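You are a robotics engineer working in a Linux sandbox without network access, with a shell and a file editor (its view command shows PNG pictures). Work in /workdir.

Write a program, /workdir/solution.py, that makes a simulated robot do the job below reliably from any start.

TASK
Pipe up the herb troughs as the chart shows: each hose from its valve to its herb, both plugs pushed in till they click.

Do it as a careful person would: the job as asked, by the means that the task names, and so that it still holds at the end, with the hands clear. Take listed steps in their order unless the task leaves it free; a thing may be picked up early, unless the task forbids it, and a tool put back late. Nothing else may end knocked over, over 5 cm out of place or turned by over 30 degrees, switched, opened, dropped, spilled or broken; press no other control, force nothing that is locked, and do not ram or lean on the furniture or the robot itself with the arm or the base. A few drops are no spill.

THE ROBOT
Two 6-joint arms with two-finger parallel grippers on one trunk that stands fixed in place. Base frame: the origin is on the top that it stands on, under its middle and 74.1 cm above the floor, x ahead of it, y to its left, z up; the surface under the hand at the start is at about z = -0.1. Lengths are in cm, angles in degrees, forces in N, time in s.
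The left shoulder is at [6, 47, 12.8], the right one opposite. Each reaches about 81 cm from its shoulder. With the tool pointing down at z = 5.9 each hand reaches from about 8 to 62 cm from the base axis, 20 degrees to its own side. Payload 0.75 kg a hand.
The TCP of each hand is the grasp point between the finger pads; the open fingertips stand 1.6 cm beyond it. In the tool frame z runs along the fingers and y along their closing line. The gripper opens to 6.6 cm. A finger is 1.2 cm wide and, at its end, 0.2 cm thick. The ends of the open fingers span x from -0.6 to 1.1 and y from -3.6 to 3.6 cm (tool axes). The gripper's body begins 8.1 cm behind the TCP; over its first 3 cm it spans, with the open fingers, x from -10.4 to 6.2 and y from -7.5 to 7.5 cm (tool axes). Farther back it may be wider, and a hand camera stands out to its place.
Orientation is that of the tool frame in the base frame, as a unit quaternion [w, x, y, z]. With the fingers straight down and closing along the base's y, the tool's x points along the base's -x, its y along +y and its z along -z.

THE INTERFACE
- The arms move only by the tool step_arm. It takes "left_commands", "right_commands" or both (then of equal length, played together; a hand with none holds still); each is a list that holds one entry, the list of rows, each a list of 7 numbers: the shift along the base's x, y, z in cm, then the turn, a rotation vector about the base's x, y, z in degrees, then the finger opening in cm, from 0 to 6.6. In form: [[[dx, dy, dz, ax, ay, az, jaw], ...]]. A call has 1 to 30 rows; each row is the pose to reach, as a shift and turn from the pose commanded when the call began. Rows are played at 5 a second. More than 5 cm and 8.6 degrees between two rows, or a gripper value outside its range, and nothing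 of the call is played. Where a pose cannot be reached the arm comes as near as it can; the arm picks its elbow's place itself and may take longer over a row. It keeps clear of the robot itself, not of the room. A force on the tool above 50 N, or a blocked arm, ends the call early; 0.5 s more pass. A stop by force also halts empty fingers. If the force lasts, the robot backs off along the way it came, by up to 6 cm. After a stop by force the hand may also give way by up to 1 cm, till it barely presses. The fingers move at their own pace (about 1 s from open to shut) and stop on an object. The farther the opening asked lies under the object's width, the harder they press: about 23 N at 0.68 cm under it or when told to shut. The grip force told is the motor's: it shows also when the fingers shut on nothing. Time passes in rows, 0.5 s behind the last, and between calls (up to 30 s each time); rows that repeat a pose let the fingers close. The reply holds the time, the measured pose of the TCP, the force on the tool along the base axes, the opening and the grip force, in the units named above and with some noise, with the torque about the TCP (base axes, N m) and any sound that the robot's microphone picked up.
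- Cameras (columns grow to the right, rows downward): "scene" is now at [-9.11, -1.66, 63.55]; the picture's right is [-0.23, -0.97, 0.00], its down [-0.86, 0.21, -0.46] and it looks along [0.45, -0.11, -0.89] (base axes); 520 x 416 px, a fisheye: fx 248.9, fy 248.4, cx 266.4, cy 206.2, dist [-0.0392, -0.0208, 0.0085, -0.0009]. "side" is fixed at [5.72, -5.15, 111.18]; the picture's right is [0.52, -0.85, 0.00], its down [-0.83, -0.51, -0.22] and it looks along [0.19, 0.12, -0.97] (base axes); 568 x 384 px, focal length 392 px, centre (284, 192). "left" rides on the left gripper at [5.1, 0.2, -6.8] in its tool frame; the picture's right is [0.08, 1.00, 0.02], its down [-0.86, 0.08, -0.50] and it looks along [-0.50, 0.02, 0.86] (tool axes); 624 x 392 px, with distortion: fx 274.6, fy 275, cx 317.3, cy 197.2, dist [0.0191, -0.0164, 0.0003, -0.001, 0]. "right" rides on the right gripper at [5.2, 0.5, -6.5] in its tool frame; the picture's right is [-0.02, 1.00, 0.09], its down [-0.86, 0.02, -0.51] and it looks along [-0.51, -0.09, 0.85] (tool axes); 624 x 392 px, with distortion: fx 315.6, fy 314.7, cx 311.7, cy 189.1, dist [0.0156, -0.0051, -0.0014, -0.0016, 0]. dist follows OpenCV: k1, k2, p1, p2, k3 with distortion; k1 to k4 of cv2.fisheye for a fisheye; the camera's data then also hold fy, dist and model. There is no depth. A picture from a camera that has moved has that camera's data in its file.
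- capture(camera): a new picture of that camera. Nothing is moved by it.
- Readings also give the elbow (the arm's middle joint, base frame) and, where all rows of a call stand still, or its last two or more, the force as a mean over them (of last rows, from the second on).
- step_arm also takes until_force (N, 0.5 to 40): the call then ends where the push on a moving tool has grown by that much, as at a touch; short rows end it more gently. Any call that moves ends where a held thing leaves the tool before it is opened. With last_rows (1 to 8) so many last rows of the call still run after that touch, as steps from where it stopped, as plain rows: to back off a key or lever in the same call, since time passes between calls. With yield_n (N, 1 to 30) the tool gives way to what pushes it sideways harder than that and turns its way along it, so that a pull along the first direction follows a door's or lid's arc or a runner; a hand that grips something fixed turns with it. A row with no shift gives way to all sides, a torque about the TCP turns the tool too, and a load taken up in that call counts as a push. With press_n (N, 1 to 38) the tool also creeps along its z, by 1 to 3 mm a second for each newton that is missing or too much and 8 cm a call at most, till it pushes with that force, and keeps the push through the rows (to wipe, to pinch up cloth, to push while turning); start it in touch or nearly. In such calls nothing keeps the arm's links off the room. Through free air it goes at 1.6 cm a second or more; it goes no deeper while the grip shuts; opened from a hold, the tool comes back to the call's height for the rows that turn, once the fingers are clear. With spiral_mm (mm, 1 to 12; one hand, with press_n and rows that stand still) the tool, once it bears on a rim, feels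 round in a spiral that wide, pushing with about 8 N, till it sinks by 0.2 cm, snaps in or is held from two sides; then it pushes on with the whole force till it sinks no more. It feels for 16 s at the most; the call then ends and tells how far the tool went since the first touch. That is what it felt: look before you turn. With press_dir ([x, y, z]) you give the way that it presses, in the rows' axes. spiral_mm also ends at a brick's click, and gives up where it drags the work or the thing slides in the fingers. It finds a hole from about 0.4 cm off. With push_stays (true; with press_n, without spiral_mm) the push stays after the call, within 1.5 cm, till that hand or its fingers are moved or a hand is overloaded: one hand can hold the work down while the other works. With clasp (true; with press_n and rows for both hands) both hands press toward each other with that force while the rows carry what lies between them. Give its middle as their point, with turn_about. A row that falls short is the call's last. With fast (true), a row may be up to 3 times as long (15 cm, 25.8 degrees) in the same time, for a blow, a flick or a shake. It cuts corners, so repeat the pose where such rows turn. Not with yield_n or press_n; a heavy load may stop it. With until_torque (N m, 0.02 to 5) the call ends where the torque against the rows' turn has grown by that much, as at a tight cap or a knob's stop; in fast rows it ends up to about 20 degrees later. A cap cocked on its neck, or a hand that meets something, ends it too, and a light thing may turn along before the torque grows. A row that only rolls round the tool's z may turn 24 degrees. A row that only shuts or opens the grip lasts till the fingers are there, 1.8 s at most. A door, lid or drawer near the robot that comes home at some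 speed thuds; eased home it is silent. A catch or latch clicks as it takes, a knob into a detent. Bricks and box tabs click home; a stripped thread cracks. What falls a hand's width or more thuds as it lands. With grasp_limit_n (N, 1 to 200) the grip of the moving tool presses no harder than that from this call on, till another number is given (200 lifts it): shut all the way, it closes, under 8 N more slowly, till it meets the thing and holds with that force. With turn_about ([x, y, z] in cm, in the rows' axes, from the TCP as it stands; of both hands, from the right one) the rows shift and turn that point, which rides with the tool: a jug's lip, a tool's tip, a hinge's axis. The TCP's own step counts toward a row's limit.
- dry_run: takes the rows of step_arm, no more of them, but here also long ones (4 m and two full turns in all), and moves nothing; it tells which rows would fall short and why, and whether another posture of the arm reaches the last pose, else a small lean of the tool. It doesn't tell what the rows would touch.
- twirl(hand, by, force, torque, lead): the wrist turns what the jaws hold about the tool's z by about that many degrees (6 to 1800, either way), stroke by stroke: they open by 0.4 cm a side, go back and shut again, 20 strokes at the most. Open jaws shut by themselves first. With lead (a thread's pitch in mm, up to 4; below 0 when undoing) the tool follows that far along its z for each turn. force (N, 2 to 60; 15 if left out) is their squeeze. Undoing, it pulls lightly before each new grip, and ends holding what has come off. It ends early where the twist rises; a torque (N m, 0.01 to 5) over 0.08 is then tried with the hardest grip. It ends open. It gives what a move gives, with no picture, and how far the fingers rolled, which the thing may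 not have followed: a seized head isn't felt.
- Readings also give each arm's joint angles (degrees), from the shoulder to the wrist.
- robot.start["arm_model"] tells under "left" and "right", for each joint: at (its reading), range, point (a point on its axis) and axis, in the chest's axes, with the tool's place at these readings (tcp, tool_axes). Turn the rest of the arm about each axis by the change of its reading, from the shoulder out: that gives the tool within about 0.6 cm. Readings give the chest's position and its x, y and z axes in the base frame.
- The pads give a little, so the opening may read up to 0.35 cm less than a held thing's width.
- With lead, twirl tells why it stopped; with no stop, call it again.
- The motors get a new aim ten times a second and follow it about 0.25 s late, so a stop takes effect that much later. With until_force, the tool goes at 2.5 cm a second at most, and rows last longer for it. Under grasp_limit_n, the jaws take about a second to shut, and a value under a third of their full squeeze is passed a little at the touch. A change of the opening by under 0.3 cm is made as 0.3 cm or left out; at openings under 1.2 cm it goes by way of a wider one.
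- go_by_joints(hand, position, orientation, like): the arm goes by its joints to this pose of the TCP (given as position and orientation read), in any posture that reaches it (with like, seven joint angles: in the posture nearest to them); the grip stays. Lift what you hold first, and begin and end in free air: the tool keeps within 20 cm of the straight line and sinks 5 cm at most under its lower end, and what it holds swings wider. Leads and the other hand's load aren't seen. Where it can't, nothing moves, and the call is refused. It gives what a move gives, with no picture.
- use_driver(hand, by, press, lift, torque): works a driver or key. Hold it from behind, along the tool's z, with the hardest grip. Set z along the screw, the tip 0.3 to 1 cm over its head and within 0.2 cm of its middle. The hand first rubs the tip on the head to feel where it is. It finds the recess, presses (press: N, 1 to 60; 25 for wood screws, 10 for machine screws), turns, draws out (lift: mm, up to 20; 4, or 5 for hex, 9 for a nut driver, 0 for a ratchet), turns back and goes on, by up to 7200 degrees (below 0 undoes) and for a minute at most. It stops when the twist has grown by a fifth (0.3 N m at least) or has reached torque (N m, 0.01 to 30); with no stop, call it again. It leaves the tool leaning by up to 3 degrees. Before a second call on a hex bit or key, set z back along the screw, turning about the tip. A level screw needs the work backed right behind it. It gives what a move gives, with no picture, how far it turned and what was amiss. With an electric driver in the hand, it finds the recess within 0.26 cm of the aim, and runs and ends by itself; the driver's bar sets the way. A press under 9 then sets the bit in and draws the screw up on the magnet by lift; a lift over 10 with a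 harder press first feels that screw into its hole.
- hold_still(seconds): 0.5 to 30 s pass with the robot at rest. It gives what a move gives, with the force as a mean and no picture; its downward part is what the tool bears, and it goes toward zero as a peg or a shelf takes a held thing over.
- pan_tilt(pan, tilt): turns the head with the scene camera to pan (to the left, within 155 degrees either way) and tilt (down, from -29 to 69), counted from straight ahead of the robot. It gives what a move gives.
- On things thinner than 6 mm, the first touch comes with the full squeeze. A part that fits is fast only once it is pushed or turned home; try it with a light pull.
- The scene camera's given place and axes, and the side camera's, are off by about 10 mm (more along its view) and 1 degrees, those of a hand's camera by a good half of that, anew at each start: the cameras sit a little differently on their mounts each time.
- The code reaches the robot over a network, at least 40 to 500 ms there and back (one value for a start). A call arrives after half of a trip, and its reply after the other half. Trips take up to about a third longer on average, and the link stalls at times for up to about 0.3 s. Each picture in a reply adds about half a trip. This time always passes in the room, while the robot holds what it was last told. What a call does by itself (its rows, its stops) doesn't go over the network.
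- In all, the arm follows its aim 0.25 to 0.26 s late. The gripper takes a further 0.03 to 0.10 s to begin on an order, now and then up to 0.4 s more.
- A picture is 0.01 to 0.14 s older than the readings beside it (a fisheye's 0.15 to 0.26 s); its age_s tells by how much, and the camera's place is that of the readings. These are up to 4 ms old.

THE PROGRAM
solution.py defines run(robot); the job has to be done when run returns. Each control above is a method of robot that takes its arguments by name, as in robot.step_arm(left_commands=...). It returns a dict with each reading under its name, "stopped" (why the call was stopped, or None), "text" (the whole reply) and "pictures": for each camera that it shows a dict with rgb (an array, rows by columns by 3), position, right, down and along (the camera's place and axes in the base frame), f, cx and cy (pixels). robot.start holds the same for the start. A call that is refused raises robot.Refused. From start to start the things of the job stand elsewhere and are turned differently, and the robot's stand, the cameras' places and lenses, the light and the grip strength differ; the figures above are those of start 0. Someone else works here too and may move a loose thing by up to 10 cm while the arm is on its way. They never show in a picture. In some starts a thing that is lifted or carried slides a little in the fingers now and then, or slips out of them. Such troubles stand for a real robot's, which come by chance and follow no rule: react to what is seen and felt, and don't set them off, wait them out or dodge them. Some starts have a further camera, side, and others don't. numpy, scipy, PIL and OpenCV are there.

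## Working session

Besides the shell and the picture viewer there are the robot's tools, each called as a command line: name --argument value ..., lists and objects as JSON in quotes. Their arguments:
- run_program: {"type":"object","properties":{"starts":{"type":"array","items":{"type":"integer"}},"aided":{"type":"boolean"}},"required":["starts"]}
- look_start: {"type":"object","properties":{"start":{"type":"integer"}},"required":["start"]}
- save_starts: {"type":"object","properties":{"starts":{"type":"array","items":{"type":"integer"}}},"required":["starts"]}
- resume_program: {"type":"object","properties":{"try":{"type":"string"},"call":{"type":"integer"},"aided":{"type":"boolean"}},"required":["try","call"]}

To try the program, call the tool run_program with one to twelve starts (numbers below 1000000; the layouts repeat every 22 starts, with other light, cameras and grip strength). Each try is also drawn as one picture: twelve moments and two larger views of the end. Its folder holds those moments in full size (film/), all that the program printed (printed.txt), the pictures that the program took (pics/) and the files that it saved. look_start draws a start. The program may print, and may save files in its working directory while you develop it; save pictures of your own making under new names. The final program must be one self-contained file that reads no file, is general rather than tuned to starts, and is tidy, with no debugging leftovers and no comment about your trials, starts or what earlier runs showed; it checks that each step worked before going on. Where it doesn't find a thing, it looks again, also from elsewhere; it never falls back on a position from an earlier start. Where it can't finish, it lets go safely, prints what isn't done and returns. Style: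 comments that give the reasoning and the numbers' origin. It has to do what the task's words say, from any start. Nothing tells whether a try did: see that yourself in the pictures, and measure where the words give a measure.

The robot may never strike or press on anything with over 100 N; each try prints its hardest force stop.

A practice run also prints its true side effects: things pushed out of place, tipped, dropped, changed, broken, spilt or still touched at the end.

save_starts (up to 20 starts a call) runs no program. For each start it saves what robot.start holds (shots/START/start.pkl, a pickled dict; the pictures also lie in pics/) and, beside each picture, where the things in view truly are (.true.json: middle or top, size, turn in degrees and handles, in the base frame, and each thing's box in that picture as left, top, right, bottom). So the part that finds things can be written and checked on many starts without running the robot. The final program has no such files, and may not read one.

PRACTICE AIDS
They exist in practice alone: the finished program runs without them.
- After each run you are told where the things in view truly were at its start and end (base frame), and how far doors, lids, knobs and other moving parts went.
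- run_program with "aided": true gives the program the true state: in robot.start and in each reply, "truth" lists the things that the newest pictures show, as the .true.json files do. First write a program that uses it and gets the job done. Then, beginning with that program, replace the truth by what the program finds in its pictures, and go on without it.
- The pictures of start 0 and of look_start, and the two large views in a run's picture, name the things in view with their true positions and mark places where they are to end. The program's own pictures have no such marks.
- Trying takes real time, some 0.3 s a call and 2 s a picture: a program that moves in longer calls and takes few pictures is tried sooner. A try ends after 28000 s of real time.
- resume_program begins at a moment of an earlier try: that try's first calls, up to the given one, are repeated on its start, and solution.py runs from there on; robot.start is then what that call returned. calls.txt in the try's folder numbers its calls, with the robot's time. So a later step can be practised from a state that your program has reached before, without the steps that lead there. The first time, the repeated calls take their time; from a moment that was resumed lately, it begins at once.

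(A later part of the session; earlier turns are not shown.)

```bash
cd /workdir; wc -l parts/*.py; cat parts/60_job.py | sed -n 1,520p
```

```text
   102 parts/10_base.py
   264 parts/20_arm.py
   364 parts/30_view.py
   350 parts/40_things.py
   160 parts/50_plan.py
   890 parts/60_job.py
  2130 total
# ---------------------------------------------------------------------------
# Looking round
# ---------------------------------------------------------------------------
class End:
    """One of the ten connections to make."""

    def __init__(self, colour, box, y):
        self.colour, self.box, self.y = colour, box, y
        self.clicked = False
        self.pulled = False     # its plug has just been pulled clear by the hose
        self.setbacks = self.misses = 0

    def __str__(self):
        return f"the {self.colour} plug at the {self.box.name}"

    @property
    def filled(self):
        return self.y in self.box.filled

    @filled.setter
    def filled(self, filled):
        (self.box.filled.add if filled else self.box.filled.discard)(self.y)

    @contextlib.contextmanager
    def supposed(self, filled):
        """Plans as if the socket were filled, or free."""
        truly, self.filled = self.filled, filled
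        yield
        self.filled = truly

    def seat(self, depth=SEATED):
        """Where the barrel's middle is when the spigot's end is that deep in the socket."""
        return self.box.world([depth - TIP - FACE, self.y, SOCKET_Z])

    def aim(self, depth):
        """Where to steer the spigot's end (in, left, up); after a miss, a little off."""
        return np.r_[depth, [(0, 0), (0, 0.15), (0, -0.15), (0.15, 0), (-0.15, 0)][self.misses % 5]]


class Site:
    """The robot at its table, and what it knows about the things there."""

    def __init__(self, robot):
        self.robot, self.belief = robot, Belief()
        self.arms = [Arm(robot, name, self.belief) for name in ("left", "right")]
        self.head = self.belief.add(0, CAMERA_ERROR)
        self.troughs = [Box(self.belief, "long trough", 11.79, (7.59, 0.0, -7.59)),
                        Box(self.belief, "short trough", 8.51, (4.28, -4.28))]
        self.block = Box(self.belief, "valve block", 9.59, (7.62, 3.81, 0.0, -3.81, -7.62))
        self.boxes = [*self.troughs, self.block]
        for box, other in itertools.permutations(self.boxes, 2):
            box.others.append(other)
        self.chart, self.plug = Chart(self.belief), Plug(self.belief)
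        self.planner = Planner(self.boxes, self.chart, self.plug)
        self.ends, self.scene = [], None

    @staticmethod
    def rest_pose(arm, tilt=10):
        """High and to the side, out of the scene camera's and the other arm's way."""
        return np.array([32.0, 38.0 * arm.side, 28.0]), attitude(0, tilt)

    def park(self, arm):
        rest = self.rest_pose(arm)
        if norm(arm.pose()[0] - rest[0]) < 4:
            return
        for _ in range(16):
            try:
                if arm.pose()[0][2] < self.belief.table + 4:
                    arm.move(*backed(*arm.pose()))
                self.planner.go(arm, rest)
                return arm.anchor()
            except Setback:     # it is close to something, or its wrist is awkwardly bent
                with contextlib.suppress(Setback, self.robot.Refused):
                    if arm.pose()[0][2] > 24 and min(self.planner.clearance(arm, [arm.q])) > 2:
                        return arm.anchor(rest)
                with contextlib.suppress(Setback):
                    self.planner.back_off(arm)
        raise Setback(f"the {arm.name} arm cannot get clear")

    def use(self, arm):
        """Only one arm works at a time."""
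        self.park(self.arms[arm is self.arms[0]])
        return arm

    def nearer_arm(self, place):
        return self.arms[int(place[1] < 0)]

    def find_fingers(self, arm):
        """Swings the arm aside above all things, and learns how its camera sits,
        from the fingertips against the table."""
        arm.move(*self.rest_pose(arm), via=[(arm.pose()[0] * [1, 1, 0] + 28 * UP, arm.pose()[1])])
        arm.anchor()
        for jaw in (JAW_OPEN, JAW):
            arm.set_jaw(jaw)
            for tilt in (-15, -25, -5):
                arm.move(*self.rest_pose(arm, tilt))
                if learn(arm.look(), Fingers(arm), met=0.8):
                    break
        arm.move(*self.rest_pose(arm))

    def table_top(self, view):
        """The scene picture's pixels in which something may stand on the table."""
        origin, axes = self.chart.frame()
        along = np.linspace(-57, 57, 9)
        outline = np.vstack([cuboid([3 - origin[0]], along, [-Chart.RAISED]), cuboid([12], along, [-6])])
        board = self.chart.world(cuboid([0], np.linspace(-22, 22, 5), [0, 31]))
        return view.fill(origin + outline @ turn([0, 0, yaw_of(axes[:, 0])]).T) & ~view.fill(board, 1)

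    def open_ground(self, view):
        """The pixels in which a loose plug may lie."""
        allowed = ~view.hidden if view.arm else self.table_top(view)
        parts = [box.world(part) for box in self.boxes for part in box.bulk]
        parts += [self.chart.world(cuboid([0, 12], [15 * side, 19.5 * side], [-13.5, 0])) for side in (1, -1)]
        parts += [end.seat() + 1.15 * Plug.BARREL @ end.box.frame()[1].T for end in self.ends if end.filled]
        for corners in parts:
            if ((corners - view.p) @ view.rot[:, 2]).min() > 1:
                allowed = allowed & ~view.fill(corners, 2)
        return allowed

    def look_over(self):
        """Takes a scene picture with the arms out of the way, and finds anew
        whatever is not where it was. Tells whether chart and boxes all show."""
        for arm in self.arms:
            self.park(arm)
        view = self.scene = View(self.robot.capture(camera="scene")["pictures"]["scene"], self.belief, self.head)
        if Fit(view, self.chart).met < 0.6 and not self.chart.locate(view):
            return False
        allowed, found = self.table_top(view), []
        for box in self.boxes:
            found.append(box.locate(view, allowed))
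            allowed &= ~view.fill(box.world(np.vstack(box.bulk)), 1)
        return all(found)

    def aim_camera(self, arm, point, yaw, tilt, distance):
        """Brings a point into the picture's upper half, where no finger is, as nearly
        from the given direction as the arm can manage. Tells whether it could."""
        sight = arm.camera[0] + distance * unit(np.array([-0.33, 0.0, 1.0]))
        options = []
        for change in cuboid([0, -15, 15, -35, 35, -60, 60], [0, -10, 10, -20, 22, -35], [0]):
            rot = attitude(yaw + change[0], tilt + change[1])
            goal = point - rot @ sight, rot
            options.append((self.planner.rate(arm, [goal]) + norm(change / [30, 15, 1]), goal))
        for cost, goal in cheapest(options)[:6]:
            via = self.planner.route(arm, goal)
            if via is not None:
                self.use(arm).move(*goal, via=via)
                return True
        return False

    def survey(self, arm, box):
        """Measures a box from several sides, which also calibrates the arm, and reads its labels."""
        found = 0
        for y, yaw, tilt, distance in [(0, 0, 35, 26), (3, 15, 42, 20), (-3, -15, 30, 20),
                                       (0, 0, 45, 30), (6, 0, 35, 22), (-6, 0, 35, 22)]:
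            if self.aim_camera(arm, box.world([-FACE, y, LABEL_Z]), box.yaw + yaw, tilt, distance):
                view = arm.look()
                if learn(view, box, met=0.7, seen=45):
                    box.read_labels(view)
                    found += 1
            if found >= 3 and len(box.labels) == len(box.sockets):
                return
        if not found or len(box.labels) < len(box.sockets):
            raise Setback(f"the labels on the {box.name} cannot be read")

    def prepare(self):
        """Finds the chart and the boxes, and works out which plug goes where."""
        for arm in self.arms:
            if self.scene is None:
                self.find_fingers(arm)
        for pan, tilt in ((0, 52), (-12, 47), (12, 57)):    # each shows the chart and the whole table
            self.robot.pan_tilt(pan=pan, tilt=tilt)
            self.robot.hold_still(seconds=0.5)              # the fisheye's pictures lag
            if self.look_over():
                break
        else:
            raise Setback("the chart and the boxes are not all to be seen")
        colours, digits, words = self.chart.read(self.scene)
        for arm, box in itertools.product(self.arms, self.boxes):
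            if box is self.block or arm is self.nearer_arm(box.frame()[0]):
                self.survey(arm, box)
        # The chart's numbers and words are matched with those on the boxes as pictures.
        for prints, boxes in ((digits, [self.block]), (words, self.troughs)):
            sockets = [(box, y) for box in boxes for y in box.sockets]
            likeness = [[printed @ box.labels[y] for box, y in sockets] for printed in prints]
            matches = linear_sum_assignment(likeness, maximize=True)[1]
            self.ends += [End(colour, *sockets[k]) for colour, k in zip(colours, matches)]

    def clutter(self, places, yaw):
        """How much lies where the fingers come down beside a plug, from 0 to 1."""
        beside = cuboid(np.linspace(-1.5, 1.5, 5), [-1.8, -1.3, 1.3, 1.8], [0]) @ turn([0, 0, yaw]).T
        shade = self.scene.sample(self.scene.rgb.min(axis=2), places[..., None, :] + beside)
        return ramp(shade, 0.8, 0.4).mean(axis=-1)

    def inspect(self, arm, colour, place):
        """Measures the plug that was sighted at place from above. Returns that
        picture, or None if the plug is not there."""
        if not self.aim_camera(arm, place, 0, 0, 21):
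            return None
        view = arm.look()
        ground = self.open_ground(view)
        plugs = find_plugs(view, colour, ground & view.fill(place + cuboid([-4, 4], [-4, 4], [0])))
        for at, yaw in sorted(plugs, key=lambda plug: norm(plug[0] - place)):
            guesses = []
            # A hose across it can mislead, and its ends look alike but for the hose.
            for more in (0, 180, 45, -135, -45, 135, 90, -90):
                self.plug.expect(colour, at, yaw + more)
                fit = Fit(view, self.plug)
                x, y, z, way, _ = fit.values(self.plug.pose)
                middle = view.on_level(view.project([x, y, z + self.belief.table]), at[2])[0]
                guesses.append((fit.met + 0.3 * trace_hose(view, ground, middle, way, 3)[1].mean(), way))
                if len(guesses) > 1 and max(guesses)[0] > 1.1:
                    break
            self.plug.expect(colour, at, max(guesses)[1])
            # On bare table between hoses the fit has to stray far to meet any edges.
            fit = best_fit(view, self.plug)
            if norm(fit.z) < 3.5 and fit.accept(met=0.4):
                return view
        return None

    def search(self, end):
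        """Goes over the table with the hands' cameras, for a plug that the scene
        camera does not show. Returns its picture from above."""
        spots = cuboid([14, 28, 41, 52], [-38, -12, 12, 38], [self.belief.table])
        for spot in spots[np.argsort(norm(spots - end.seat(-8)))]:
            arm = self.nearer_arm(spot)
            if self.aim_camera(arm, spot, 0, 0, 30):
                view = arm.look_wide()
                for place, _ in find_plugs(view, end.colour, self.open_ground(view)):
                    view = self.inspect(arm, end.colour, place)
                    if view:
                        return view
        raise Setback("the plug is nowhere to be seen")

    def measure_depth(self, end):
        """How deep a plug is in the socket, seen from above; None if none is there."""
        for yaw, tilt in ((0, 12), (25, 25), (-25, 25)):
            arms = sorted(self.arms, key=lambda arm: arm is not self.nearer_arm(end.seat(-10)))
            arm = next((arm for arm in arms if self.aim_camera(arm, end.seat(), end.box.yaw + yaw, tilt, 18)), None)
            if arm is None:
                continue
            view = arm.look()
            self.belief.loosen(end.box.pose, 0.1 * Box.SWAY)
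            learn(view, end.box, met=0.5)
            self.plug.expect(end.colour, end.seat(), end.box.yaw, (0.3, 0.3, 0.15, 3, 3))
            if learn(view, self.plug, met=0.5):
                # A picture tells distance poorly, but the socket's height is known.
                at = view.on_level(view.project(self.plug.place), end.seat()[2])[0]
                return (at - end.seat(0)) @ heading(end.box.yaw)
        return None


# ---------------------------------------------------------------------------
# Taking plugs up and putting them down
# ---------------------------------------------------------------------------
# The way to a socket: the hand's roll about the plug, and the spigot's depth and height where the carry ends.
Approach = collections.namedtuple("Approach", "strain roll standoff lift")


class Handling(Site):
    BARRED = 20     # the strain counted for a socket that no hand can get at

    def __init__(self, robot):
        super().__init__(robot)
        self.approaches, self.planned_for = {}, 0.0     # kept while the boxes stay in these poses

    def neighbours(self, end):
        """The connections that are within a finger's reach of this one."""
        return [other for other in self.ends if other.box is end.box and 0 < abs(other.y - end.y) < 5]

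    def approach(self, arm, end, tilt):
        """The best way to a socket with a grip of that tilt. Rolling the hand about
        the plug brings the wrist nearer to the shoulder, or away from a neighbour.
        It needs 10 degrees either way to twist, better 20."""
        def pose(roll, depth=SEATED, lift=0.0):
            return grip_pose(end.seat(depth) + lift * UP, end.box.yaw, tilt, roll)

        def rated(cost, roll, standoff, lift):
            # The socket shows best from afar and above, but another box may stand there.
            cramped = 8 * ramp(self.planner.gaps(end.seat(standoff - TIP)[None])[0], 2.5, 0)
            strain = self.planner.rate(arm, [pose(roll, standoff, lift), pose(roll, standoff + 0.5), pose(roll)])
            return Approach(cost + 0.5 * strain + cramped + 0.7 * (4 + standoff) + 0.3 * (CARRY - lift), roll, standoff, lift)

        poses = np.array([self.belief.x[box.pose] for box in self.boxes])
        if (abs(poses - self.planned_for) > 0.5 * Box.SWAY).any():
            self.approaches, self.planned_for = {}, poses
        key = arm, end, tilt, *(other.filled for other in self.neighbours(end))
        if key not in self.approaches:
            with end.supposed(filled=False):
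                rolls = np.arange(-60, 61, 10)
                seated = np.array([self.planner.rate(arm, [pose(roll)]) for roll in rolls])
                costs = (ndimage.maximum_filter(seated, 3) + 0.3 * ndimage.maximum_filter(seated.clip(0, 4), 5)
                         + (rolls / 30) ** 2)
                options = [rated(cost, roll, standoff, lift) for cost, roll in cheapest(zip(costs[1:-1], rolls[1:-1]))[:3]
                           for standoff, lift in ((-4, CARRY), (-4, 0.7), (-2.3, 2))]
            self.approaches[key] = min(options, default=Approach(np.inf, 0, 0, 0))
        return self.approaches[key]

    def grip_strain(self, arm, place, yaw, tilt):
        p, rot = grip_pose(place, yaw, tilt)
        return self.planner.rate(arm, [(p - back * heading(yaw) + lift * UP, rot) for back, lift in ((4, 8), (2, 3), (0, 0))])

    def grips_for(self, end):
        """(strain, arm, tilt) of the grips that serve for pushing the plug in, the easiest first.
        At 35 degrees the camera sights well along the plug, and the fingers still clear the table."""
        grips = itertools.product(self.arms, (35, 28, 42, 22, 17, 48))
        return cheapest((self.approach(arm, end, tilt).strain + ((tilt - 35) / 14) ** 2
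                         + norm(end.seat() - arm.shoulder) / 30, arm, tilt) for arm, tilt in grips)

    def plan(self, end, place, yaw):
        """(arm, tilt) of a grip that serves both for picking the plug up and for pushing it in.
        A strained arm shakes the box, so it had better hand the plug over to the other."""
        grips = self.grips_for(end)
        options = [(strain + self.grip_strain(arm, place, yaw, tilt), arm, tilt)
                   for strain, arm, tilt in grips if strain < grips[0][0] + max(2.5, 3 * end.setbacks - 3)]
        return next((option[1:] for option in cheapest(options)), None)

    def least_strain(self, end):
        return min([self.BARRED] + [grip[0] for grip in self.grips_for(end)])

    def hindrance(self, end):
        """By how much the plug, once it is in, would strain the way to the free sockets beside it."""
        free = [other for other in self.neighbours(end) if not other.filled]
        with end.supposed(filled=True):
            hindered = sum(map(self.least_strain, free))
        return hindered - sum(map(self.least_strain, free))

    def any_grip(self, place, yaw):
        """(arm, tilt) of a grip that at least serves to lay the plug down elsewhere."""
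        grips = itertools.product(self.arms, (20, 10, 0, 30, -15, 45, -30))
        options = [(self.grip_strain(arm, place, yaw, tilt) + abs(tilt - 15) / 20, arm, tilt) for arm, tilt in grips]
        return next((option[1:] for option in cheapest(options)), None)

    def in_the_way(self, view):
        """The pixels that show hoses, or plugs other than the inspected one."""
        black = (view.rgb.max(axis=2) < 0.33) & ~view.masks[self.plug.colour]
        for part in (Plug.SPIGOT, Plug.SLEEVE):
            black &= ~view.fill(self.plug.world(part), 2)
        coloured = np.any([view.masks[colour] for colour in COLOURS if colour != "white"], axis=0)
        return (black | coloured & ~view.fill(self.plug.world(Plug.BARREL), 4)) & self.open_ground(view)

    def way_in(self, view):
        """(crowding, run_up, draw_back, crossed) for the inspected plug: how much hose (cm
        across) lies where the fingers best come down, how far behind the plug that is,
        how far the plug must be drawn back to get it out from under a hose, and whether
        one crosses behind the fingers. Hoses over the plug's front can be pushed off;
        one behind it would shove the plug away."""
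        along, across = np.arange(-4.5, 3.3, 0.25), np.arange(-1.6, 1.65, 0.1)
        spots = self.plug.place + cuboid(along, across, [0]) @ turn([0, 0, yaw_of(self.plug.way)]).T
        taken = 0.1 * view.sample(self.in_the_way(view), spots).reshape(len(along), -1)
        foreign = np.maximum(taken.sum(axis=1) - 0.1 - 0.65 * (along < -2), 0)      # less its own hose
        crowding = foreign + taken[:, abs(across) > 0.85].sum(axis=1)
        options = [(crowding[abs(along + back) < 1].mean(), back) for back in np.arange(0, 2.6, 0.5)]
        crowding, run_up = min(options, key=lambda option: option[0] + 0.06 * option[1])
        crossings = along[(foreign > 0.15) & (along > -run_up)]
        crossed = 0.25 * foreign[along <= -run_up].sum() > 0.5      # a whole crossing covers 1 square cm
        return crowding, run_up, 3.5 - crossings.min() if len(crossings) else 0.0, crossed

    def follow_plug(self, view):
        """Measures the lying plug again; the fingers may have stirred it through a hose."""
        if not self.plug.follow(view, [0.03, 0.03, 0.01, 1, 0.5], [0.8, 0.6, 0.05, 8, 3], met=0.4):
            raise Setback("the plug has moved")

    def check_grip(self, view, slip=1.0):
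        """Measures how the plug sits in the fingers; it may have slid."""
        drift = slip * np.array([0.08, 0.02, 0.08, 1.5, 3])
        if view.arm.opening < 1.0 or not self.plug.follow(view, drift, [0.3, 0.05, 0.3, 2, 10], met=0.5):
            raise Setback("the plug is not to be seen in the fingers")
        self.plug.hide(view)

    def grip_is_sound(self):
        """The pads reach under the plug's axis, and stop short of its front."""
        (place, axes), (p, rot) = self.plug.frame(), self.plug.arm.pose()
        toe, heel = (p + np.array([[-0.4, 0, FINGER_END], [0.6, 0, FINGER_END]]) @ rot.T - place) @ axes
        return (toe[2] + heel[2]) / 2 < -0.03 and toe[0] < 1.4 and heel[0] > -1.1

    def is_snagged(self, view):
        """Whether another hose lies across the held barrel: even in the deepest shade
        no more than 3 % of that is about as black as its sleeve."""
        barrel, sleeve, hose = (view.fill(self.plug.world(part)) for part in (Plug.BARREL, Plug.SLEEVE, Plug.HOSE))
        value, shown = blur(view.rgb.max(axis=2), 1), ~widen(~barrel | sleeve | hose, 2)
        return sleeve.any() and (value[shown] < 1.5 * np.median(value[sleeve])).sum() > 0.06 * shown.sum()

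    def grip(self, arm, tilt, run_up=0.0, roll=0.0, crowded=False):
        """Steers the fingers round the inspected plug by the hand's camera, and shuts them.
        Among hoses they come down hardly wider than the barrel, so as to part them from it."""
        def pose(back=0.0, lift=0.0):
            at, yaw = self.plug.place, yaw_of(self.plug.way)
            at[2] = max(at[2], self.belief.table + BODY_R - 0.35)   # the table is known to about 3 mm
            return grip_pose(at - back * heading(yaw) + lift * UP, yaw, tilt, roll, np.clip(pitch_of(self.plug.way), -15, 8))

        self.planner.go(self.use(arm), pose(run_up + 4, 8))
        for back, lift in ((1.5, 4), (0.6, 1.8)):
            self.follow_plug(arm.look())
            arm.move(*pose(run_up + back, lift), pace=0.5)
        self.follow_plug(arm.look())
        arm.settle(*pose(run_up + 0.5, 1.5))
        if run_up or crowded:
            with arm.opened(2 * BODY_R + 0.3 if crowded else JAW):
                arm.move(*pose(run_up, 0.3), pace=0.25, push=GENTLY)
            arm.move(*pose(min(run_up, 0.3), 0.2), pace=0.25, push=GENTLY)
            self.follow_plug(arm.look())
        for _ in range(3):
            arm.move(*pose(), pace=0.25, push=GENTLY)
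            self.follow_plug(arm.look())
            if (abs(arm.pose()[0] - pose()[0]) < [0.25, 0.25, 0.1]).all():
                break
        if norm(arm.pose()[0] - pose()[0]) > 0.7:
            raise Setback("the fingers do not get round the plug")
        arm.set_jaw(0)
        self.plug.take(arm)
        if not 1.0 < arm.opening < 1.6:     # the barrel reads about 1.25 cm
            raise Setback("the fingers did not shut on the plug alone")

    def lift(self, arm, draw_back):
        p, rot = arm.pose()
        p = p - draw_back * heading(yaw_of(self.plug.way))
        arm.move(p + 2.5 * UP, rot, via=[(p + 0.4 * UP, rot)], pace=0.5)
        view = arm.look()
        self.check_grip(view)
        if not self.grip_is_sound():
            raise Setback("the plug sits badly in the fingers")
        if self.is_snagged(view):
            raise Setback("another hose has got between the fingers")
        arm.move(p + (SOCKET_Z + CARRY - BODY_R) * UP, rot)

    def plug_pose(self, place, yaw, roll=0.0, pitch=0.0):
        """The hand's pose that brings the held plug there."""
        (at, axes), (p, rot) = self.plug.frame(), self.plug.arm.pose()
        change = plug_axes(yaw, pitch, roll) @ square_up(axes).T
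        return place + change @ (p - at), change @ rot

    def carry(self, arm, end, goal):
        """Carries the held plug, if there is a free way; tells whether there was."""
        via = self.planner.route(arm, goal)
        if via is not None and not arm.tow([*via, goal], step=3, most=4 + end.setbacks):
            raise Setback("the plug's hose is caught")
        return via is not None

    def let_go(self, arm):
        with contextlib.suppress(Setback):
            arm.move(*arm.pose(), push=GENTLY)      # ease off first, or the hand would jump
        self.plug.arm = None
        arm.set_jaw(JAW)

    def spot_cost(self, spots, yaw):
        """How ill places suit a plug: near things, among hoses, or with its hose
        taut, which would turn it. The shortest hose spans 26 cm with ease."""
        taut = np.maximum(self.planner.span(spots) - 26, 0)
        return 40 * (ramp(self.planner.gaps(spots), 8, 2) + self.clutter(spots, yaw)) + 3 * taut

    def carry_to_free_spot(self, arm, end):
        """Brings the held plug over a spot from which it can be taken for its socket."""
        here, options, drops = self.plug.place, [], []
        spots = here * [1, 1, 0] + cuboid(range(-24, 25, 3), range(-24, 25, 3), [self.belief.table + BODY_R])
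        taker = next((grip[1] for grip in self.grips_for(end)), arm)
        far = np.maximum(norm(spots - taker.shoulder) - 54, 0)      # nearer, it can take a plug that points any way ahead
        for aside in (0, -35, 35):
            yaw = end.box.yaw / 2 + aside
            costs = (self.spot_cost(spots, yaw) + 40 * self.clutter(spots, yaw + 90) + abs(aside) / 12 + far
                     + 0.4 * norm(spots - end.seat(-12)) + 0.3 * norm(spots - here))
            options += zip(costs, spots, itertools.repeat(yaw))
        for cost, spot, yaw in cheapest(options)[:150]:
            # Coming in forwards straightens the hose behind the plug.
            poses = [self.plug_pose(spot - back * heading(yaw) + lift * UP, yaw) for back, lift in ((5, 7), (0, 3), (0, 0))]
            if len(drops) < 12 and self.planner.rate(arm, poses) < 4 and self.plan(end, spot, yaw):
                # Let go, the plug may swing by some 30 degrees.
                drops.append((cost + sum(8 for swing in (-30, 30) if not self.plan(end, spot, yaw + swing)), *poses[:2]))
        for _, above, low in cheapest(drops):
            if self.carry(arm, end, above):
                return arm.move(*low)

    def lay_down(self, arm, end):
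        """Puts the held plug on the table, and lets go."""
        with contextlib.suppress(Setback):
            if arm.opening > 0.8 and self.plug.place[2] > self.belief.table + 3.8:
                self.carry_to_free_spot(arm, end)
        with contextlib.suppress(Setback):
            p, rot = arm.pose()
            low = np.r_[p[:2], min(p[2], self.belief.table + 1.8)], rot
            if arm.opening > 0.8 and self.planner.rate(arm, [low]) < np.inf:
                arm.move(*low, pace=0.5, push=GENTLY)
        self.let_go(arm)

    def hose_grips(self, view):
        """(cost, place, yaw) of the best places to take the inspected plug's hose."""
        ground = self.open_ground(view)
        path, black = trace_hose(view, ground, self.plug.place, yaw_of(self.plug.way), 14)
        taken, across = ~ground | self.in_the_way(view), cuboid([-0.25, 0, 0.25], np.arange(-1.6, 1.65, 0.1), [0])
        yaws = [yaw_of(way) for way in -ndimage.uniform_filter1d(np.gradient(path, axis=0), 3, axis=0)]
        widths = np.array([3.3 * view.sample(taken, at + across @ turn([0, 0, yaw]).T).mean() for at, yaw in zip(path, yaws)])
        grips = []
        for k in range(3, len(path) - 2):
            # A hose alone measures up to 0.6 cm. One that runs close beside it comes along,
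            # and one that crosses farther back gets in the fingers' way.
            width, crossed = widths[k - 2:k + 3].max(), widths[k:k + 12].max() > 0.9
            if width < 1.5 and black[k - 1:k + 2].min() > 0.5 and black[:k].mean() > 0.5:
                grips.append((20 * ramp(width, 0.55, 1.0) + 10 * crossed + 0.2 * k, path[k], yaws[k]))
        return cheapest(grips)[:12]

    def plan_pull(self, view, end):
        """(arm, the hand's pose on the hose, its pose after the pull), or None."""
        def hand(place, yaw, tilt):
            # The fingertips are to touch the table, which is known to about 3 mm.
            rot = attitude(yaw, tilt)
            return np.r_[place[:2], self.belief.table - 0.15 + 0.6 * abs(rot[2, 0])] - FINGER_END * rot[:, 2], rot

        options = []
        for cost, place, yaw in self.hose_grips(view)[::2]:
            holds = cheapest((self.planner.rate(arm, [backed(*hand(place, yaw + flip, tilt), 7), hand(place, yaw + flip, tilt)])
                              + abs(tilt) / 15 + (arm is not view.arm), arm, flip, tilt)
                             for arm, flip, tilt in itertools.product(self.arms, (0, 180), (0, 20, -20, 40)))
            for (strain, *hold), length, bend in itertools.product(holds[:2], (4, 6, 8, 11, 14), (0, -25, 25, -50, 50, -75, 75)):
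                goal = place - length * heading(yaw + bend)
                # The plug trails after the hand.
                trail = yaw_of(self.plug.place - goal)
                spot = goal + norm(self.plug.place - place) * heading(trail) + 0.3 * UP
                passing = self.clutter(np.linspace(place, goal, 6), yaw + bend).mean()
                taut = max(self.planner.span(goal) + norm(spot - goal) - 33, 0)
                options.append((cost + strain + self.spot_cost(spot[None], trail)[0] + 20 * passing + taut + 0.2 * length
                                + abs(bend) / 40, hold, place, yaw, goal, trail, spot))
```

```bash
cd /workdir; cat parts/50_plan.py
```

```text
# ---------------------------------------------------------------------------
# Choosing postures and ways that keep clear of the room
# ---------------------------------------------------------------------------
# Balls (x, y, z, radius; tool frame) that cover the nearly shut fingers, and the
# hand: the fingers' rail, motor, camera, the bracket opposite it, and the wrist.
FINGERS = np.array([[x * front, y * side, z, r] for front in (1, -1) for side in (1, -1) for x, y, z, r in
                    [(0.2, 1.1, 1.1, 0.5), (0.5, 1.5, -0.7, 0.8), (0.8, 2.0, -2.4, 1.15),
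                     (1.0, 2.5, -4.4, 1.6), (1.0, 3.0, -6.4, 2.0)]])
HAND = np.array([[0, 5.3, -9, 2.9], [0, -5.3, -9, 2.9], [0, 0, -11, 3.5], [5.3, 0, -7.6, 1.7],
                 [-6.5, 0, -11.5, 2.7], [-9.5, 0, -12, 3.0], [0, 0, -15, 3.5], [0, 0, -19, 4.3]])
PADDING = 0.4                           # by about so much the hand's balls are too large
CARRY = 3.0     # a carried plug's height above the sockets


def backed(p, rot, by=4.0):
    """A hand's pose, drawn back along its fingers."""
    return p - by * rot[:, 2], rot


def plug_axes(yaw, pitch, roll):
    return turn([0, 0, yaw]) @ turn([0, -pitch, 0]) @ turn([roll, 0, 0])


def grip_pose(place, yaw, tilt, roll=0.0, pitch=0.0):
    """The hand's pose for a plug. The fingertips reach down to half a millimetre
    above its underside, and the pads cross it a little ahead of its middle,
    which leaves the spigot less leverage to tip it in the grip."""
    sin, cos = np.sin(np.radians(tilt)), np.cos(np.radians(tilt))
    height = FINGER_END * cos + max(0.6 * sin, -0.4 * sin) - BODY_R + 0.05
    axes = plug_axes(yaw, pitch, roll)
    return place + axes @ [0.25 - height * sin / cos, 0, height], axes @ attitude(0, tilt)


class Planner:
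    """Rates postures, and finds ways between them."""

    def __init__(self, boxes, chart, plug):
        self.boxes, self.chart, self.plug = boxes, chart, plug
        self.tether = None      # where the plug's hose is fixed, if its other end is connected

    def obstacles(self):
        """Origins, axes, lower and upper corners of the blocks to keep out of."""
        origin, axes = self.chart.frame()
        level = origin, turn([0, 0, yaw_of(axes[:, 0])])
        # The chart stands in the middle of a niche 122 cm wide, on two feet.
        blocks = [((origin, axes), cuboid([-0.3, 30], 22 * SIGNS, [-0.7, 31])),
                  (level, cuboid([14, 40], [-70, 70], [-20, 90])),
                  ((np.zeros(3), np.eye(3)), cuboid([-12, 5], [-5, 5], [-5, 75]))]      # the robot's post
        for side in (1, -1):
            blocks += [(level, cuboid([-90, 40], [60 * side, 90 * side], [-20, 90])),
                       (level, cuboid([-1.5, 14], [16 * side, 18.5 * side], [-20, -11]))]
        for box in self.boxes:
            # Behind a plug that is in, the hose is still stiff where it begins to droop.
            plugs = [cuboid([-FACE - length, -FACE], y + radius * SIGNS, SOCKET_Z - droop + radius * SIGNS)
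                     for y in box.filled for length, radius, droop in ((3.4, 0.6, 0), (6, 0.3, 0.5))]
            blocks += [((box.frame()[0], turn([0, 0, box.yaw])), part * box.belief.size) for part in box.bulk + plugs]
        return [np.array(column) for column in zip(*[(*frame, c.min(axis=0), c.max(axis=0)) for frame, c in blocks])]

    def gaps(self, points):
        origins, axes, low, high = self.obstacles()
        local = np.einsum("nbi,bij->nbj", points[:, None] - origins, axes)
        return norm(local - np.clip(local, low, high)).min(axis=1)

    def span(self, places):
        """How far the plug's hose has to reach from its fixed end."""
        return 0.0 if self.tether is None else norm(places - self.tether)

    def clearance(self, arm, track, margin=0.0, load=()):
        """The least room, less the margin, that the fingers with their load
        (more balls) have along a track, and that the rest of the arm has."""
        balls, centres = np.vstack([*load, FINGERS, HAND]), []
        for q in track:
            tcp, tool, joints, _ = arm.chain.links(q)
            centres.append(np.vstack([tcp + balls[:, :3] @ tool.T, np.linspace(joints[4], joints[2], 6)]))
        centres, hand = np.array(centres), slice(len(balls) - len(HAND), len(balls))
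        gaps = self.gaps(centres.reshape(-1, 3)).reshape(len(track), -1) - np.reshape(margin, (-1, 1))
        # The robot keeps the hand out of a drum round the arm's foot (sounded with dry_run).
        aside, above = norm(centres[:, hand, :2] - arm.chain.points[0, :2]), centres[:, hand, 2]
        drum = np.hypot(np.maximum(aside - 13, 0), np.maximum(above - 11.5, 0))
        gaps[:, hand] = np.min([gaps[:, hand], drum, above - arm.belief.table], axis=0)
        room = gaps.min(axis=0) - np.r_[balls[:, 3], np.full(5, 3.5), 6.0]      # forearm and elbow
        return room[:hand.start].min(), room[hand.start:].min()

    def strain(self, arm, track):
        """0 for easy postures, a few units for awkward ones, inf for impossible ones."""
        if not arm.chain.allows(track, 6):
            return np.inf
        fingers, hand = self.clearance(arm, track)
        stretch = max(map(arm.chain.stretch, track))
        if fingers < 0 or hand < -PADDING or stretch > 59.7:
            return np.inf
        straight_wrist = ramp(abs(track[:, 4]).min(), 22, 4)    # there its rolling joints must spin
        return (2 * ramp(hand, 1.5, 0) + 2 * ramp(hand, 0, -PADDING) + 2 * ramp(stretch, 56, 60)
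                + 4 * straight_wrist ** 2 + ramp(abs(track[:, 3]).max(), 100, 170))

    def rate(self, arm, poses):
        """The strain of a short run of poses, in the posture with the wrist bent down."""
        shoulder, (p, rot) = arm.chain.points[0], poses[0]
        swing = wrap(yaw_of(p - 20 * rot[:, 2] - shoulder) - yaw_of(arm.chain.tcp - shoulder))
        q = arm.chain.at + [swing * arm.chain.axes[0, 2], 0, 0, 0, 0, 0]
        lead_in = arm.chain.follow(q, between([arm.chain.pose(q), poses[0]], 15, 25))
        if lead_in is None:
            return np.inf
        return self.strain(arm, arm.chain.follow(wrap(lead_in[-1]), poses))

    def route(self, arm, goal):
        """Poses to pass on the way to the goal: none if the straight line is
        free, else the shortest detour. Height counts double, since lifting a
        plug drags its hose about. None if there is no way."""
        (p0, r0), (p1, r1) = arm.pose(), goal
        halfway = turn(turn_of(r1 @ r0.T) / 2) @ r0
        middles = (p0 + p1) / 2 + cuboid([6, 0, -6, -12, -20], [-16, -8, 0, 8, 16], [0, 6, 13])
        detour = norm(middles - p0) + norm(middles - p1) + middles[:, 2]
        middles = middles[np.argsort(detour)]
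        high = [np.r_[p[:2], max(p[2], 22.0)] for p in (p0, p1)]
        options = [[], *([(middle, halfway)] for middle in middles), [(p0 + 6 * UP, r0), (p1 + 6 * UP, r1)],
                   [(high[0], r0), (high[1], r1)]]
        # The wrist may have to turn the long way round.
        options += [[(high[0], r0), ((high[0] + high[1]) / 2, attitude(yaw, 0)), (high[1], r1)] for yaw in (0, 90, -90)]
        load = ()
        if self.plug.arm is arm:
            load = np.c_[(self.plug.world(cuboid([-2, 0.7, 2], [0], [0])) - p0) @ r0, [0.4, 0.7, 0.2]]
            # No detour may draw the hose taut; the shortest is 40 cm long, and bends at both ends.
            leash = max(self.span(p0), self.span(p1), 31) + 1
            options = [via for via in options if all(self.span(p) < leash for p, _ in via)]
        ways = []
        for via in options:
            poses = between([(p0, r0), *via, goal], 3.0, 6.0)
            track = arm.chain.follow(arm.q, poses)
            if not arm.chain.allows(track, 5) or abs(np.diff([arm.q, *track], axis=0)).max() > 35:
                continue
            # A moving arm strays by a centimetre or two. The first step is
            # excused: the hand may start close to something.
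            first = int(len(track) > 1)
            stray = [0.25 * max(min(norm(p - p0) - 3, norm(p - p1)), 0) for p, _ in poses[first:]]
            for margin in (0.0, 0.6, 1.4, 2.9):
                fingers, hand = self.clearance(arm, track[first:], np.minimum(stray, margin), load)
                if fingers < 0 or hand < -PADDING:
                    break
                ways.append((margin, via))
            else:
                return via
        return max(ways, key=lambda way: way[0], default=(0, None))[1]

    def go(self, arm, goal):
        via = self.route(arm, goal)
        if via is None:
            raise Setback(f"the {arm.name} arm finds no free way")
        arm.move(*goal, via=via)

    def back_off(self, arm):
        """Makes the small turn of the joints that gains the most room and height."""
        def gain(step):
            return np.minimum(self.clearance(arm, [arm.q + step]), 4).sum() + 0.5 * arm.chain.pose(arm.q + step)[0][2]

        steps = itertools.product(*[(0, -3, 3)] * 3, [0], (0, -6, 6), [0])
        step = max((step for step in steps if arm.chain.allows(arm.q_read + step, 0)), key=gain, default=0)
        arm.command([arm.chain.pose(arm.q_read + step)])
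```

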